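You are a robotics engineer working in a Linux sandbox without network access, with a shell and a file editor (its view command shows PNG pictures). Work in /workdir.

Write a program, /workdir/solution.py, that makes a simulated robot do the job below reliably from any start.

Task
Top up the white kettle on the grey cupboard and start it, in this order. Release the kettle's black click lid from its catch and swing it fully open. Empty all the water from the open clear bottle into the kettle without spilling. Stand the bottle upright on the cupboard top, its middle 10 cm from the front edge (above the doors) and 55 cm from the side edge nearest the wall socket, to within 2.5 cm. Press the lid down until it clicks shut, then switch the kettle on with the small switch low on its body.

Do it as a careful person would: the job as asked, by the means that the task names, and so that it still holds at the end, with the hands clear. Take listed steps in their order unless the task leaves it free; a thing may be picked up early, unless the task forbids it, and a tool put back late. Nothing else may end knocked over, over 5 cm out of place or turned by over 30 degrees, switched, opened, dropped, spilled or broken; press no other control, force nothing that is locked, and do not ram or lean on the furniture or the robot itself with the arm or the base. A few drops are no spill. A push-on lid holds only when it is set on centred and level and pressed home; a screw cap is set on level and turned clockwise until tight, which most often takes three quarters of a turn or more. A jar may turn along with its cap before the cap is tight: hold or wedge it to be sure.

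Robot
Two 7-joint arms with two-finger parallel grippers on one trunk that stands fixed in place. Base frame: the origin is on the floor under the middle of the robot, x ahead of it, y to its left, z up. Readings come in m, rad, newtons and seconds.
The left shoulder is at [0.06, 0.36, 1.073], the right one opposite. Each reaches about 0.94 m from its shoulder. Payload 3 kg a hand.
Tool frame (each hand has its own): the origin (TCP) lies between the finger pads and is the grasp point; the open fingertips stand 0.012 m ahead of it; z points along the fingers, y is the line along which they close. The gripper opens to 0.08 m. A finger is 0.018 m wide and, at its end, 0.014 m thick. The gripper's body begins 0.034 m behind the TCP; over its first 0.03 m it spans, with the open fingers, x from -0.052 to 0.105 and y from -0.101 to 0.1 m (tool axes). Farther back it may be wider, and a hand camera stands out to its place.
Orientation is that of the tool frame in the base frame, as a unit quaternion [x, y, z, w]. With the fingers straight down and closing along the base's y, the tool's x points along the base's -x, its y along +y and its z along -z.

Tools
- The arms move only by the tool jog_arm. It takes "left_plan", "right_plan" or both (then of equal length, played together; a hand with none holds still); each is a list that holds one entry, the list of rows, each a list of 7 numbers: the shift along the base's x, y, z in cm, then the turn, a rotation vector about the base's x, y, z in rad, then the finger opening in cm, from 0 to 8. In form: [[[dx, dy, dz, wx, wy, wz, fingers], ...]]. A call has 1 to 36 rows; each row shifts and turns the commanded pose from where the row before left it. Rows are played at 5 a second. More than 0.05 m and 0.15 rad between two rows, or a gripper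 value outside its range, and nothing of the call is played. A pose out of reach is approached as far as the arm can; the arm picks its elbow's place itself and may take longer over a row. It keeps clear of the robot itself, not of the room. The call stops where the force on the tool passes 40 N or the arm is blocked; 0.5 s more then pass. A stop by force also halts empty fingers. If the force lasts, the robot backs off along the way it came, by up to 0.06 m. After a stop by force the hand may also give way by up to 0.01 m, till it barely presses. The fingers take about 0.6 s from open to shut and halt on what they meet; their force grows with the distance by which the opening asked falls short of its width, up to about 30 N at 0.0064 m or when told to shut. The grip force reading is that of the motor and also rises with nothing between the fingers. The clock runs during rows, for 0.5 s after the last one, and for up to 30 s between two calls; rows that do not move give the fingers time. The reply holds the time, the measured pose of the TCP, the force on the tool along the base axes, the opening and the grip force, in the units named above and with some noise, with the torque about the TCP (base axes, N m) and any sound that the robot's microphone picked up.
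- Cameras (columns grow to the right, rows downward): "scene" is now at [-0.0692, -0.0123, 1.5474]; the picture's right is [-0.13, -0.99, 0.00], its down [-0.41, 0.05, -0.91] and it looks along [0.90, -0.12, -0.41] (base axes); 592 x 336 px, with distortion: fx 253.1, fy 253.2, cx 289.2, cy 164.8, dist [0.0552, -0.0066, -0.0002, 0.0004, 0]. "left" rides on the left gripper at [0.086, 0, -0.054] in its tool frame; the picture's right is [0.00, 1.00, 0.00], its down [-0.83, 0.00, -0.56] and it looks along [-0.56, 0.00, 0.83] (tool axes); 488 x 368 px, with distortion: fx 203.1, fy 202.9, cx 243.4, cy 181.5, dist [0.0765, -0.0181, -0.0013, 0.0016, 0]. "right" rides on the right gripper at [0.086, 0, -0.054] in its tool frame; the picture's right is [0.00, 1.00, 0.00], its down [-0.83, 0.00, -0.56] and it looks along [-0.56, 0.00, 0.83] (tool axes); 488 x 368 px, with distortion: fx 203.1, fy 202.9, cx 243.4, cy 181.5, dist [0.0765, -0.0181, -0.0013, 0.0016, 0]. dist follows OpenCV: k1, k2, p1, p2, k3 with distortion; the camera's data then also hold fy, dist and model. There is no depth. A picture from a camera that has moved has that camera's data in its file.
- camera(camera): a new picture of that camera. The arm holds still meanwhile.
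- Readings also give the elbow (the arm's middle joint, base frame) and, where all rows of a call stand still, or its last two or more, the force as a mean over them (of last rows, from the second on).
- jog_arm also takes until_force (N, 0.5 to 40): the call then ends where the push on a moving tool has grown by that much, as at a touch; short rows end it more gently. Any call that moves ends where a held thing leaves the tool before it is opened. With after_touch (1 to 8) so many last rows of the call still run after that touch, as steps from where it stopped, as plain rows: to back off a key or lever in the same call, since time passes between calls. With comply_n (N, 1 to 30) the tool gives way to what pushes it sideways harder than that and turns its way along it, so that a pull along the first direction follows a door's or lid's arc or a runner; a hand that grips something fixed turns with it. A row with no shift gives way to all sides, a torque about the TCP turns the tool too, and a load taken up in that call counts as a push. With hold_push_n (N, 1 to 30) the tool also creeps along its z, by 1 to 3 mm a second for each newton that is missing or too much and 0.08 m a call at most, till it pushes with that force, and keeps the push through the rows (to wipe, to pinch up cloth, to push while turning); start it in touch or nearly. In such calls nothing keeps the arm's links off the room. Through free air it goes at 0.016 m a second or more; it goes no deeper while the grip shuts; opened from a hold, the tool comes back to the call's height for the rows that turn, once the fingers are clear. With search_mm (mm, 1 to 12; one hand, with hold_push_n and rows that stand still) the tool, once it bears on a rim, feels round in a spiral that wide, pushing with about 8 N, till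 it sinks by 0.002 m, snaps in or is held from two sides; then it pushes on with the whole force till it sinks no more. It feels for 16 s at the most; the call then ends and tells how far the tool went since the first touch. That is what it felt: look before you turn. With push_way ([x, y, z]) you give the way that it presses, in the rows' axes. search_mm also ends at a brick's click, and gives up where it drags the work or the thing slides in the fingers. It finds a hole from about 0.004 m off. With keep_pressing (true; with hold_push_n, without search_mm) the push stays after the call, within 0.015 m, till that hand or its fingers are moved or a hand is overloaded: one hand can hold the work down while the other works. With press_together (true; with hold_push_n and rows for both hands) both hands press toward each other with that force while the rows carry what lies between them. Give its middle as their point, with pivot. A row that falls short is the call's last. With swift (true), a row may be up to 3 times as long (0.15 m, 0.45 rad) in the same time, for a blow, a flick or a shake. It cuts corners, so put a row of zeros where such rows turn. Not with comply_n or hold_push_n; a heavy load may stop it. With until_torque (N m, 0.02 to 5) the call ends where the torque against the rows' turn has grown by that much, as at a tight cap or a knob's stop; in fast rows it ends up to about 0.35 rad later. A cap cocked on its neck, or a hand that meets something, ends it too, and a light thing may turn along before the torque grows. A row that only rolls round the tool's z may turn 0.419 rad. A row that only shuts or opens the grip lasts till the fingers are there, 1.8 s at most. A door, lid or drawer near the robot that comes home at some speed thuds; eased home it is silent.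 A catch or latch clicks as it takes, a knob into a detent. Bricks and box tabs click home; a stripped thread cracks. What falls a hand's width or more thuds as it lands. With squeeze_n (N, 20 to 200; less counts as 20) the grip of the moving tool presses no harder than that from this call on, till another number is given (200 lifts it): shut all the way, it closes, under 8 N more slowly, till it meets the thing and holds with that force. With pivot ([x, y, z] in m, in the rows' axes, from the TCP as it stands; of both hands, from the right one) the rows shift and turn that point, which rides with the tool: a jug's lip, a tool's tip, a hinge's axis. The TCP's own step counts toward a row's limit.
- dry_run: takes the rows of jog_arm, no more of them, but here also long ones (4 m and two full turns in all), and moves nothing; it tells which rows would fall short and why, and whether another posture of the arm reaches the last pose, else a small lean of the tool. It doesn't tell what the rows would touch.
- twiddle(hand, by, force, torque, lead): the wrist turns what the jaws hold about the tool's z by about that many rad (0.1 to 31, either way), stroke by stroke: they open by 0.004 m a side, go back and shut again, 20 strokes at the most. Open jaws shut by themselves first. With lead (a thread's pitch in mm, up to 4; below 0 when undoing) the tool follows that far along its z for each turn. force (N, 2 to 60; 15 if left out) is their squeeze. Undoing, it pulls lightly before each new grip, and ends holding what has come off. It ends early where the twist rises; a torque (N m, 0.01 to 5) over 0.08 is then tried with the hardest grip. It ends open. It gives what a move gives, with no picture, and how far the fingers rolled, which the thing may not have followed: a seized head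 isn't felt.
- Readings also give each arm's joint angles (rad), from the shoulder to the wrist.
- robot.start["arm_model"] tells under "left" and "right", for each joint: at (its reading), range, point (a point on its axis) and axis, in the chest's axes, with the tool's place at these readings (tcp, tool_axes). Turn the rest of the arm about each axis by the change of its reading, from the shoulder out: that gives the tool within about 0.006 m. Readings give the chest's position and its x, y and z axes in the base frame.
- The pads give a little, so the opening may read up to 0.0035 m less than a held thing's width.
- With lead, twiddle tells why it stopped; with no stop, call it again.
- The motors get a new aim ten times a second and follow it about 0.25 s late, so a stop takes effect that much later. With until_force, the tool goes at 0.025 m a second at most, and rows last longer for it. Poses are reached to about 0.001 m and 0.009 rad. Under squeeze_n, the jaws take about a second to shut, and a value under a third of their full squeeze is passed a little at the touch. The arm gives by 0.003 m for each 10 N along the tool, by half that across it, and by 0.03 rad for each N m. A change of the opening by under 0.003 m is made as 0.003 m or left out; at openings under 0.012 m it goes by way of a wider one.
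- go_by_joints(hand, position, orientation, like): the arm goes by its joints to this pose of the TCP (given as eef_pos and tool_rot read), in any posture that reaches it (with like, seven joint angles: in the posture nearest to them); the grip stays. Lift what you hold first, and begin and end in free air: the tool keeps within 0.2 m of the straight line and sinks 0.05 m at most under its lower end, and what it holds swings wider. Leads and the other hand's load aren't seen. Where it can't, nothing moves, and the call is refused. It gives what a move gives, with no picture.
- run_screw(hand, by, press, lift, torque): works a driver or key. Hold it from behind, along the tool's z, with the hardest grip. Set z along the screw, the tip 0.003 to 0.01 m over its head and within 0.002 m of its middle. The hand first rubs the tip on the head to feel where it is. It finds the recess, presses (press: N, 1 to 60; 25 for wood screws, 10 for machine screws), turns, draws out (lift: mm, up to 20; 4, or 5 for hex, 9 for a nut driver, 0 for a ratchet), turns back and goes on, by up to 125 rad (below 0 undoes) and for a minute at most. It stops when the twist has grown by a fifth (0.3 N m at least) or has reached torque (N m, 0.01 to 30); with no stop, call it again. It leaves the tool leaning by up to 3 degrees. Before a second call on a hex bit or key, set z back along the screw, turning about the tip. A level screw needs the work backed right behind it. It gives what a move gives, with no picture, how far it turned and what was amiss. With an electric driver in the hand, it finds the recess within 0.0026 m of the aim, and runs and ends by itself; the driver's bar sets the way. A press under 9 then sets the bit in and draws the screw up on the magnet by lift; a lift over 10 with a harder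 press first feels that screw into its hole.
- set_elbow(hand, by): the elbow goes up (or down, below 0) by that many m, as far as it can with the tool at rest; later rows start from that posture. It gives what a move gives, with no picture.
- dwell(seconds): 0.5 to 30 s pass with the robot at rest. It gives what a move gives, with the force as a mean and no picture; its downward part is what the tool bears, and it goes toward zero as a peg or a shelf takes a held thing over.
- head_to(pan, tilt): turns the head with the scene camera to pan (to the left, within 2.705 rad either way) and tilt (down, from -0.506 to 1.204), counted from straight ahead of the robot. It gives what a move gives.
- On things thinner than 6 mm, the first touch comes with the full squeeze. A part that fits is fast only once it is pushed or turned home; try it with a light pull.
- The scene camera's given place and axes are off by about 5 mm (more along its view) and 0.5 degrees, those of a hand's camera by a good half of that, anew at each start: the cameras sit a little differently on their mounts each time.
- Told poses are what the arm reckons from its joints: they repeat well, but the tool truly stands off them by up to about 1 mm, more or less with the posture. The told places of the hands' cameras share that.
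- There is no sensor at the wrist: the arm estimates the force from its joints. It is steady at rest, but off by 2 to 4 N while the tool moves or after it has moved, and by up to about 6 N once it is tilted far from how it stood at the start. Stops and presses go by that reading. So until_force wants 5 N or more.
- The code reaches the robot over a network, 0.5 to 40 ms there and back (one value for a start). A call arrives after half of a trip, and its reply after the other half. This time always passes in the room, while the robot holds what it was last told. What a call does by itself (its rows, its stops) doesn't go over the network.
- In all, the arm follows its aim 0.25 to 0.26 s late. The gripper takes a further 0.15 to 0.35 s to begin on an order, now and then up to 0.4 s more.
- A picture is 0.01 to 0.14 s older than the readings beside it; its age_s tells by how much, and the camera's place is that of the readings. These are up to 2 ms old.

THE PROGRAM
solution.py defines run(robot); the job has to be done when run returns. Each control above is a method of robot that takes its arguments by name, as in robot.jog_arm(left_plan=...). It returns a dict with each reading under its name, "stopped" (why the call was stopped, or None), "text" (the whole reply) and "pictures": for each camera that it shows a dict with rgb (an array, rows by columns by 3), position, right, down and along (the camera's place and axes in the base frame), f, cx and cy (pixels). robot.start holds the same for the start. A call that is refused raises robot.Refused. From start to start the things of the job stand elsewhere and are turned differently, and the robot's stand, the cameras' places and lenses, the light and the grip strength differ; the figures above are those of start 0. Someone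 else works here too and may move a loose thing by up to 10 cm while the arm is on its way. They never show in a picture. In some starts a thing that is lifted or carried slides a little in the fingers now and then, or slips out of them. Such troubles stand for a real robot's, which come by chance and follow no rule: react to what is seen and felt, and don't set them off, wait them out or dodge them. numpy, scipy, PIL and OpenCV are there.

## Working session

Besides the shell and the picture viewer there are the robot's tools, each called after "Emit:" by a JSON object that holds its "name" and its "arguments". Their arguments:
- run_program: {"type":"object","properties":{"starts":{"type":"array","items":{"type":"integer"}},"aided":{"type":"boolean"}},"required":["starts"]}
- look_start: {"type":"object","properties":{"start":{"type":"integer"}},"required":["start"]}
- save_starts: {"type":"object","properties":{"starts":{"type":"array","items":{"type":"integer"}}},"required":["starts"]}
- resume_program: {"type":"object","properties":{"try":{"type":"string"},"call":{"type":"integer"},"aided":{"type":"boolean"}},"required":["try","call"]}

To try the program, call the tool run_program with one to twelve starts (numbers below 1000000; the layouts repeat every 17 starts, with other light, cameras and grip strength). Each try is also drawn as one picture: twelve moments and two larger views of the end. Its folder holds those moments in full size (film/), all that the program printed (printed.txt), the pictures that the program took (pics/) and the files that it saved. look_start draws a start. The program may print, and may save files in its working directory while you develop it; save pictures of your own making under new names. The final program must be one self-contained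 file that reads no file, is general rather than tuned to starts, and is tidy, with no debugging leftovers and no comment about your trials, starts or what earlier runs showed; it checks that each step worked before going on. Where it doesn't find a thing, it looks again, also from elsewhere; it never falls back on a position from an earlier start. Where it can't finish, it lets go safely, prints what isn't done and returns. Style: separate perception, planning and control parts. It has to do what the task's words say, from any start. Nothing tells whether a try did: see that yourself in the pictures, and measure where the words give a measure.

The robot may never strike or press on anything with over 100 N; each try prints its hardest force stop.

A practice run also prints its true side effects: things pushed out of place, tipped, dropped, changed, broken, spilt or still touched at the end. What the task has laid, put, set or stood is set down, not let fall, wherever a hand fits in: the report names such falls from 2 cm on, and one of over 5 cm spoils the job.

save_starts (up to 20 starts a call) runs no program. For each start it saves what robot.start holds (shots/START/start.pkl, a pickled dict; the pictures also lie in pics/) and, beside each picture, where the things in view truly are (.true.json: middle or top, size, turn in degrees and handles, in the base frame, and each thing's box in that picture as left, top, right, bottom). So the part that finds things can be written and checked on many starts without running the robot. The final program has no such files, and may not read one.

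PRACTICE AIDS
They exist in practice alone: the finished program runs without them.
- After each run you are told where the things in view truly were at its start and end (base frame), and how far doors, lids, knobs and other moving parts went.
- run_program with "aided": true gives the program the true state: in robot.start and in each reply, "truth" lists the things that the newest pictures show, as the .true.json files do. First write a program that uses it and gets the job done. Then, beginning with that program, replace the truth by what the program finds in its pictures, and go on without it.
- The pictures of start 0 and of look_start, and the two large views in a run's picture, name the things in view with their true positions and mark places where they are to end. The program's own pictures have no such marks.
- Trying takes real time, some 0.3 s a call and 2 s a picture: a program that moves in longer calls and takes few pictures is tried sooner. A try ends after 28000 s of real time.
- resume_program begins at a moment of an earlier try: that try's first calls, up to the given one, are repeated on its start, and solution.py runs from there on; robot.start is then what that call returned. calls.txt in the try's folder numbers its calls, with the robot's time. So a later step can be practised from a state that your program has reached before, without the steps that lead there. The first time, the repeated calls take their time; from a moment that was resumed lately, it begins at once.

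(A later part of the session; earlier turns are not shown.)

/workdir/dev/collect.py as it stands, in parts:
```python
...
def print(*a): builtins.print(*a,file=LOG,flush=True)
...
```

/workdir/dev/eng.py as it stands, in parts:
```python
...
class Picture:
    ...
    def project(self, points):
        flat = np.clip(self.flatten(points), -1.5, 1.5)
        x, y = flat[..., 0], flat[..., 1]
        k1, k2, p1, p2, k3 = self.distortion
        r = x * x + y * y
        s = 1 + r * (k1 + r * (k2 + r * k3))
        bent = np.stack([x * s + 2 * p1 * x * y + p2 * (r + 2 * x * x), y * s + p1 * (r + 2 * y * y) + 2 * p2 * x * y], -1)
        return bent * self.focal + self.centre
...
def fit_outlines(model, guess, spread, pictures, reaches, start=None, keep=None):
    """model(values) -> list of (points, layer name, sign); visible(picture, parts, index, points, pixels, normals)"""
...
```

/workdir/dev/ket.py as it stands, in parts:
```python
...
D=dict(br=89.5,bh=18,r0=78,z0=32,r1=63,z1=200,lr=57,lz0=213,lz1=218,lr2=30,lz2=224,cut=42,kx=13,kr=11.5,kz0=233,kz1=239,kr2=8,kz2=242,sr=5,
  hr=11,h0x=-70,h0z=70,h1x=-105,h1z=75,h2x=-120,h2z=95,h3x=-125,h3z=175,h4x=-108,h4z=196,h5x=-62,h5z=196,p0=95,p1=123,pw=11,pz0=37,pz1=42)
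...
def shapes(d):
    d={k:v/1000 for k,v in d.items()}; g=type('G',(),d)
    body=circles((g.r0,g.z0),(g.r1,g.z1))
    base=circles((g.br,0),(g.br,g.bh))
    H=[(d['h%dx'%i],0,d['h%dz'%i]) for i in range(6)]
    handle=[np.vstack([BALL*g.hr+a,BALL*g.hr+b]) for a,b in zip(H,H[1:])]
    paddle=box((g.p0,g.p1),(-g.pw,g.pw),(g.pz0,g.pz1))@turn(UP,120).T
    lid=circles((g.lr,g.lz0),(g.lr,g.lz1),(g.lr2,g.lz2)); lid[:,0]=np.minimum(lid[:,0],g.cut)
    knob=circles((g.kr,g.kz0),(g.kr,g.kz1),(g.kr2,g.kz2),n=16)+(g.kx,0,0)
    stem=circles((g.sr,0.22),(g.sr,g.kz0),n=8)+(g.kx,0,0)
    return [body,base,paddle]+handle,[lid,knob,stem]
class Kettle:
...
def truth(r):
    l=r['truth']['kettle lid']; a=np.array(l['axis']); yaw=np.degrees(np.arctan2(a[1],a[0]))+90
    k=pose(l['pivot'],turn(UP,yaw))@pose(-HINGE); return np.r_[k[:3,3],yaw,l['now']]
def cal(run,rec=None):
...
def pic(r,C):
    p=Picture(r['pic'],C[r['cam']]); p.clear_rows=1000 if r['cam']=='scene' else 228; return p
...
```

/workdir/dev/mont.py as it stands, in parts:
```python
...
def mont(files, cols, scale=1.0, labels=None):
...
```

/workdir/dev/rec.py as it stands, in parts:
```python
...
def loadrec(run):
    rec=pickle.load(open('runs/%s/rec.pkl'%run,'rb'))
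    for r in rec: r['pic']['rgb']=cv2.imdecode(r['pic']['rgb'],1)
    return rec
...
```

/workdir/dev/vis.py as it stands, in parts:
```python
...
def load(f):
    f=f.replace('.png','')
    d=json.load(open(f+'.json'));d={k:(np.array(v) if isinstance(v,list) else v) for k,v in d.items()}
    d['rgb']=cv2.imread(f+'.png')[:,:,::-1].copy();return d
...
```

View /tmp/a.png

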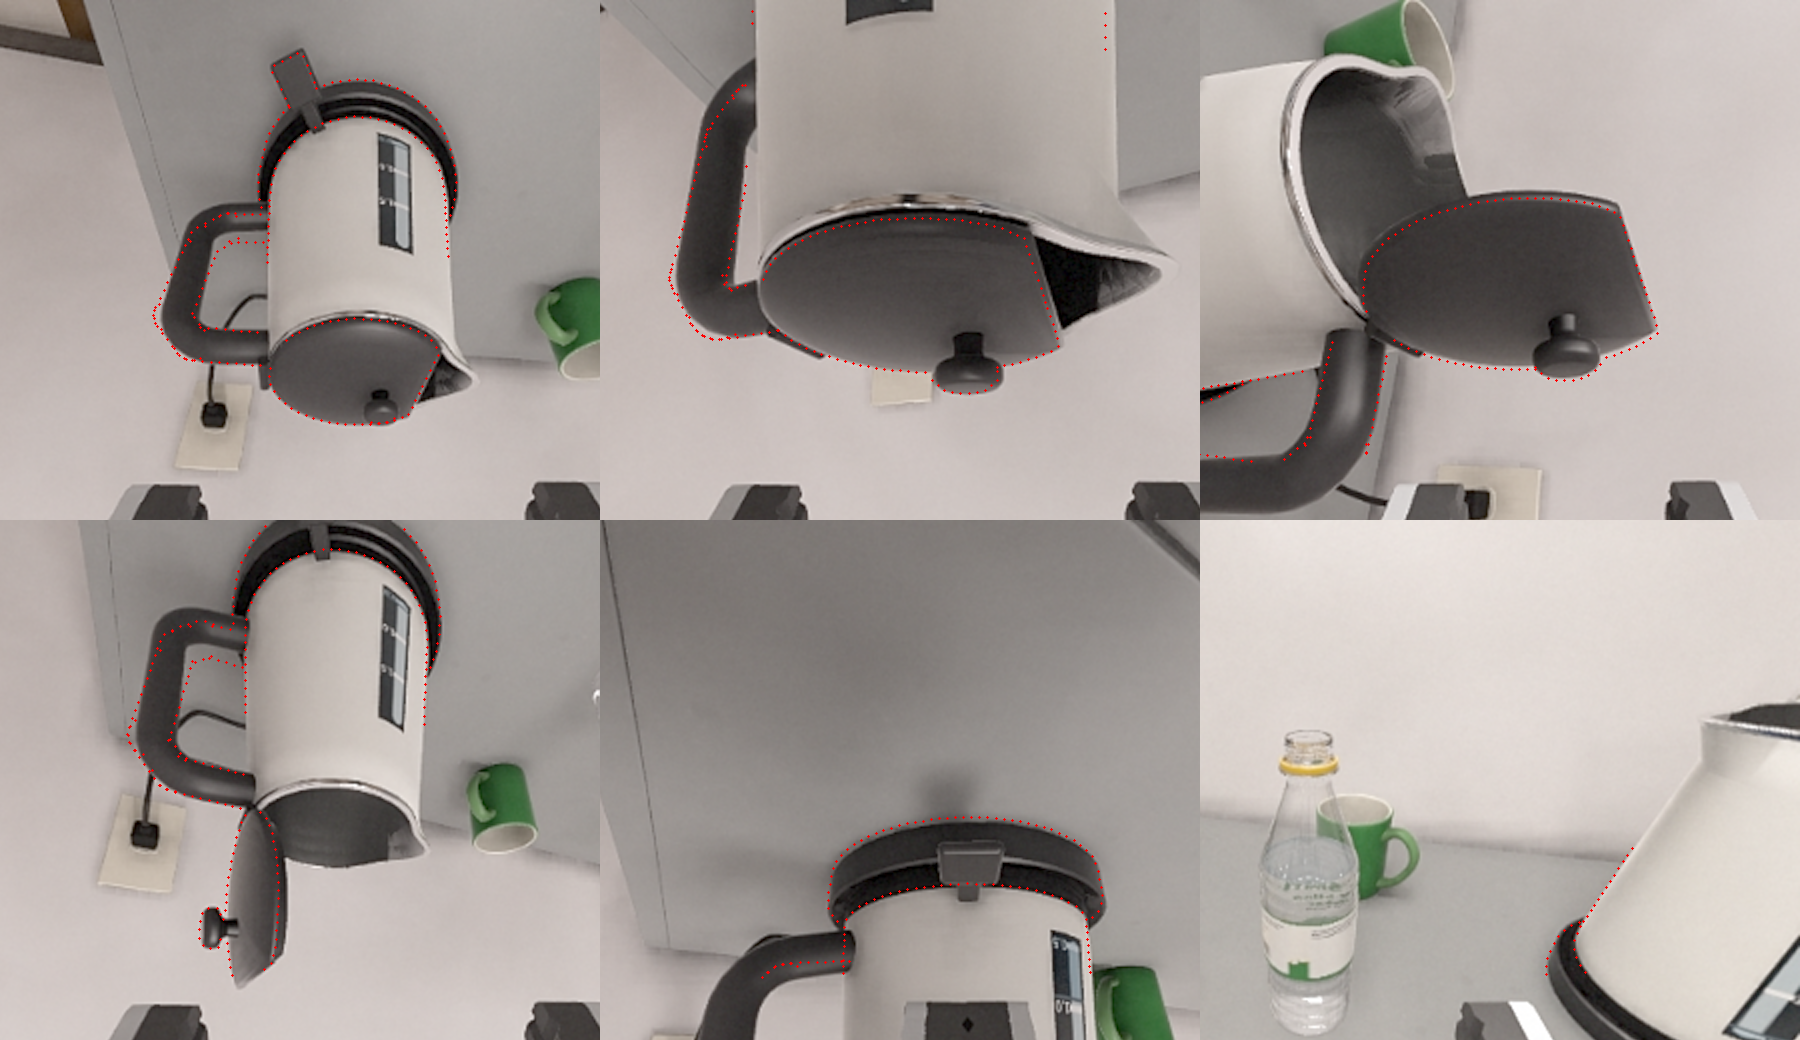

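```bash
cd /workdir; sed -i 's/lid=circles((g.lr,g.lz0),/lid=circles((g.lr3,g.lz3),(g.lr,g.lz0),/; s/lr=57,/lr=57,lr3=53,lz3=207,/; s/h0z=70/h0z=58/; s/h1z=75/h1z=62/; s/h2z=95/h2z=82/' dev/ket.py; cat > dev/ket2.py <<'E'
import sys; sys.path.insert(0,'dev')
import ket
from ket import *
from scipy.optimize import least_squares
data=[]
for run in RUNS:
    rec=loadrec(run);C=cal(run,rec)
    for tag,cam in (('over','right'),('pre','right'),('opened','right'),('watch','right'),('switch','right'),('start','right')):
        r=get(rec,tag,cam); p=pic(r,C); p.rgb=None; data.append((p,truth(r)))
keys=list(D)
for reach in (6,4,3,2,2):
    K=Kettle(); E=[]
    for p,v in data:
        k=[]; fit_outlines(K,v,[1e-6]*5,[p],(reach,),keep=k); E.append((v,k))
    x0=np.array([D[k] for k in keys],float)
    def res(x):
        K.fixed,K.moving=shapes(dict(zip(keys,x))); out=[(x-x0)*0.5]
        for v,k in E:
            parts=K.parts(v); out+=[np.sum((p.project(mix@parts[i])-seen)*n,1) for p,i,mix,n,seen in k]
        return np.concatenate(out)
    x=x0.copy()
    for it in range(2):
        r=res(x); J=np.column_stack([(res(x+d)-r)/0.05 for d in np.eye(len(x))*0.05]); w=1/(1+(r/(0.3*reach))**2); w[:len(x)]=4
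        x-=np.linalg.solve((J.T*w)@J,(J.T*w)@r)
    D.update({k:round(float(a),1) for k,a in zip(keys,x)}); print(reach,np.median(abs(res(x))),len(r))
print(D); pickle.dump(D,open('/tmp/D.pkl','wb'))
E
time python3 dev/ket2.py
```

```text
6 0.8476276339468896 14784
4 0.8152779875892708 15462
3 0.7836766790356706 15612
2 0.717127468726501 14850
2 0.7127933857531613 14867
{'br': 90.2, 'bh': 20.2, 'r0': 79.3, 'z0': 31.5, 'r1': 63.2, 'z1': 199.0, 'lr': 59.3, 'lr3': 55.1, 'lz3': 209.2, 'lz0': 211.6, 'lz1': 215.8, 'lr2': 36.1, 'lz2': 223.1, 'cut': 40.7, 'kx': 11.7, 'kr': 11.5, 'kz0': 234.2, 'kz1': 239.6, 'kr2': 9.0, 'kz2': 241.3, 'sr': 5.5, 'hr': 11.4, 'h0x': -71.7, 'h0z': 50.7, 'h1x': -108.6, 'h1z': 57.9, 'h2x': -127.9, 'h2z': 77.9, 'h3x': -122.4, 'h3z': 177.2, 'h4x': -105.0, 'h4z': 194.2, 'h5x': -61.4, 'h5z': 193.0, 'p0': 95.0, 'p1': 126.1, 'pw': 11.8, 'pz0': 32.7, 'pz1': 42.6}
real	0m38.592s
user	0m35.404s
sys	0m0.270s
```

```bash
cd /workdir; cat > dev/ket3.py <<'E'
import sys; sys.path.insert(0,'dev')
import ket
from ket import *
D.update(pickle.load(open('/tmp/D.pkl','rb')))
data=[]
for run in RUNS:
    rec=loadrec(run);C=cal(run,rec)
    for tag,cam in (('over','right'),('pre','right'),('opened','right'),('watch','right'),('switch','right'),('start','right')):
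        r=get(rec,tag,cam); p=pic(r,C); p.rgb=None; data.append((p,truth(r),tag))
keys=list(D); SP=np.array([0.0015,0.0015,0.0015,0.5,0.3])
for reach in (3,2,2):
    K=Kettle(); x0=np.array([D[k] for k in keys],float); n=len(keys)
    H=np.eye(n)*0.5; g=np.zeros(n); allr=[]; dv=[]
    for p,v0,tag in data:
        k=[]; v,s=fit_outlines(K,v0,SP,[p],(3,reach),keep=k); dv.append(v-v0)
        def res(K,v):
            parts=K.parts(v); return np.concatenate([np.sum((p.project(mix@parts[i])-seen)*nn,1) for p,i,mix,nn,seen in k])
        r=res(K,v); allr.append(r)
        if 'Ks' not in dir() or Ks[0] is not K:
            Ks=[K]
            for d in np.eye(n)*0.05:
                q=Kettle(); q.fixed,q.moving=shapes(dict(zip(keys,x0+d))); Ks.append(q)
        J=np.column_stack([(res(q,v)-r)/0.05 for q in Ks[1:]]); Jv=np.column_stack([(res(K,v+d*0.01)-r)/0.01 for d in np.diag(SP)])
        w=1/(1+(r/0.6)**2)
        A=(Jv.T*w)@Jv+np.eye(5)*3; B=(J.T*w)@Jv; gv=(Jv.T*w)@r+3*(v-v0)/SP
        H+=(J.T*w)@J-B@np.linalg.solve(A,B.T); g+=(J.T*w)@r-B@np.linalg.solve(A,gv)
    x=x0-np.linalg.solve(H,g)
    D.update({k:round(float(a),1) for k,a in zip(keys,x)}); print(reach,np.median(abs(np.concatenate(allr))))
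    dv=np.array(dv).reshape(len(RUNS),-1,5)*(1e3,1e3,1e3,1,1); print(dv.mean(0).round(1).tolist(),dv.std(0).round(1).tolist())
print(D); pickle.dump(D,open('/tmp/D2.pkl','wb'))
E
time python3 dev/ket3.py
```

```text
3 0.37944758544807466
[[0.1, -0.3, -0.4, 0.0, 0.0], [-0.5, 0.5, 0.1, -0.0, -0.0], [-0.3, -0.1, -0.1, 0.3, 0.3], [0.2, -0.4, -0.9, 0.1, -0.1], [-0.2, -0.1, 0.4, 0.1, 0.0], [-0.3, -0.9, -0.6, 0.0, -0.0]] [[1.0, 0.9, 0.9, 0.1, 0.0], [0.5, 0.9, 0.6, 0.2, 0.1], [0.7, 0.8, 0.6, 0.3, 0.1], [1.3, 0.9, 0.6, 0.1, 0.1], [0.8, 1.2, 0.9, 0.1, 0.0], [1.1, 1.1, 0.8, 0.1, 0.0]]
2 0.3115626656049161
[[-0.0, -0.6, -0.6, 0.0, 0.0], [-1.0, 0.6, 0.1, 0.1, -0.1], [-0.3, 0.0, -0.5, 0.3, 0.3], [0.2, -0.6, -1.0, 0.1, -0.1], [-0.1, 0.0, 0.3, 0.0, 0.0], [-0.4, -1.1, -0.7, 0.0, -0.0]] [[1.0, 0.9, 0.9, 0.2, 0.0], [0.5, 0.9, 0.6, 0.2, 0.1], [0.7, 0.9, 0.5, 0.2, 0.1], [1.3, 0.9, 0.7, 0.1, 0.1], [0.8, 1.3, 0.9, 0.1, 0.0], [1.2, 1.1, 0.9, 0.1, 0.0]]
2 0.2979860121839733
[[-0.1, -0.7, -0.6, 0.1, -0.0], [-1.3, 0.5, 0.0, 0.2, -0.1], [-0.2, 0.0, -0.8, 0.3, 0.2], [0.1, -0.7, -1.0, 0.1, -0.1], [-0.1, 0.1, 0.3, 0.0, 0.0], [-0.5, -1.1, -0.7, 0.0, -0.0]] [[1.0, 0.9, 0.9, 0.2, 0.0], [0.5, 0.9, 0.6, 0.2, 0.1], [0.7, 1.0, 0.6, 0.2, 0.1], [1.3, 0.9, 0.7, 0.1, 0.1], [0.8, 1.3, 0.9, 0.1, 0.0], [1.2, 1.1, 0.9, 0.1, 0.0]]
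{'br': 90.2, 'bh': 20.6, 'r0': 79.2, 'z0': 31.6, 'r1': 63.4, 'z1': 197.8, 'lr': 58.7, 'lr3': 54.4, 'lz3': 208.4, 'lz0': 211.9, 'lz1': 216.3, 'lr2': 39.9, 'lz2': 222.2, 'cut': 41.6, 'kx': 12.5, 'kr': 11.7, 'kz0': 233.6, 'kz1': 239.2, 'kr2': 9.7, 'kz2': 241.3, 'sr': 5.7, 'hr': 11.3, 'h0x': -72.3, 'h0z': 50.3, 'h1x': -109.0, 'h1z': 58.9, 'h2x': -127.2, 'h2z': 78.5, 'h3x': -121.7, 'h3z': 178.0, 'h4x': -104.0, 'h4z': 194.9, 'h5x': -61.6, 'h5z': 193.6, 'p0': 95.2, 'p1': 125.0, 'pw': 12.1, 'pz0': 31.4, 'pz1': 40.2}
real	0m22.661s
user	0m20.118s
sys	0m0.188s
```

```bash
cd /workdir; cat > dev/top.py <<'E'
import sys; sys.path.insert(0,'dev')
from ket import *; from mont import mont
def ortho(p,z,x0=0.5,x1=1.15,y0=-0.5,y1=0.85,res=0.0015):
    X,Y=np.meshgrid(np.arange(x1,x0,-res),np.arange(y1,y0,-res),indexing='ij')
    uv=p.project(np.stack([X,Y,np.full(X.shape,z)],-1)).astype(np.float32)
    im=cv2.remap(p.rgb[:,:,::-1].copy(),uv[...,0],uv[...,1],cv2.INTER_LINEAR)
    return (255*(im.clip(0,255)/255.)**0.65).astype(np.uint8)
run='012_start22';rec=loadrec(run);C=cal(run,rec);ims=[];lab=[]
c=rec[0]['truth']['drinks cupboard top']; print(c); c=c['top']
for tag,cam in (('start','left'),('start','right'),('over','right'),('b0','left'),('head','scene'),('b1','left')):
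    im=ortho(pic(get(rec,tag,cam),C),0.86)
    P=lambda x,y:(int((0.85-y)/0.0015),int((1.15-x)/0.0015))
    for sx in (-1,1):
        for sy in (-1,1): cv2.circle(im,P(c[0]+sx*0.212,c[1]+sy*0.5),2,(0,0,255),-1)
    cv2.circle(im,P(c[0]-0.112,c[1]+0.05),21,(0,0,255),1)
    ims.append(im);lab.append(tag+cam)
cv2.imwrite('/tmp/a.png',mont(ims,2,1,lab))
E
python3 dev/top.py
```

```text
{'name': 'drinks cupboard top', 'top': [0.827, 0.25, 0.86], 'size': [0.99, 0.42], 'yaw': -90.0}
```

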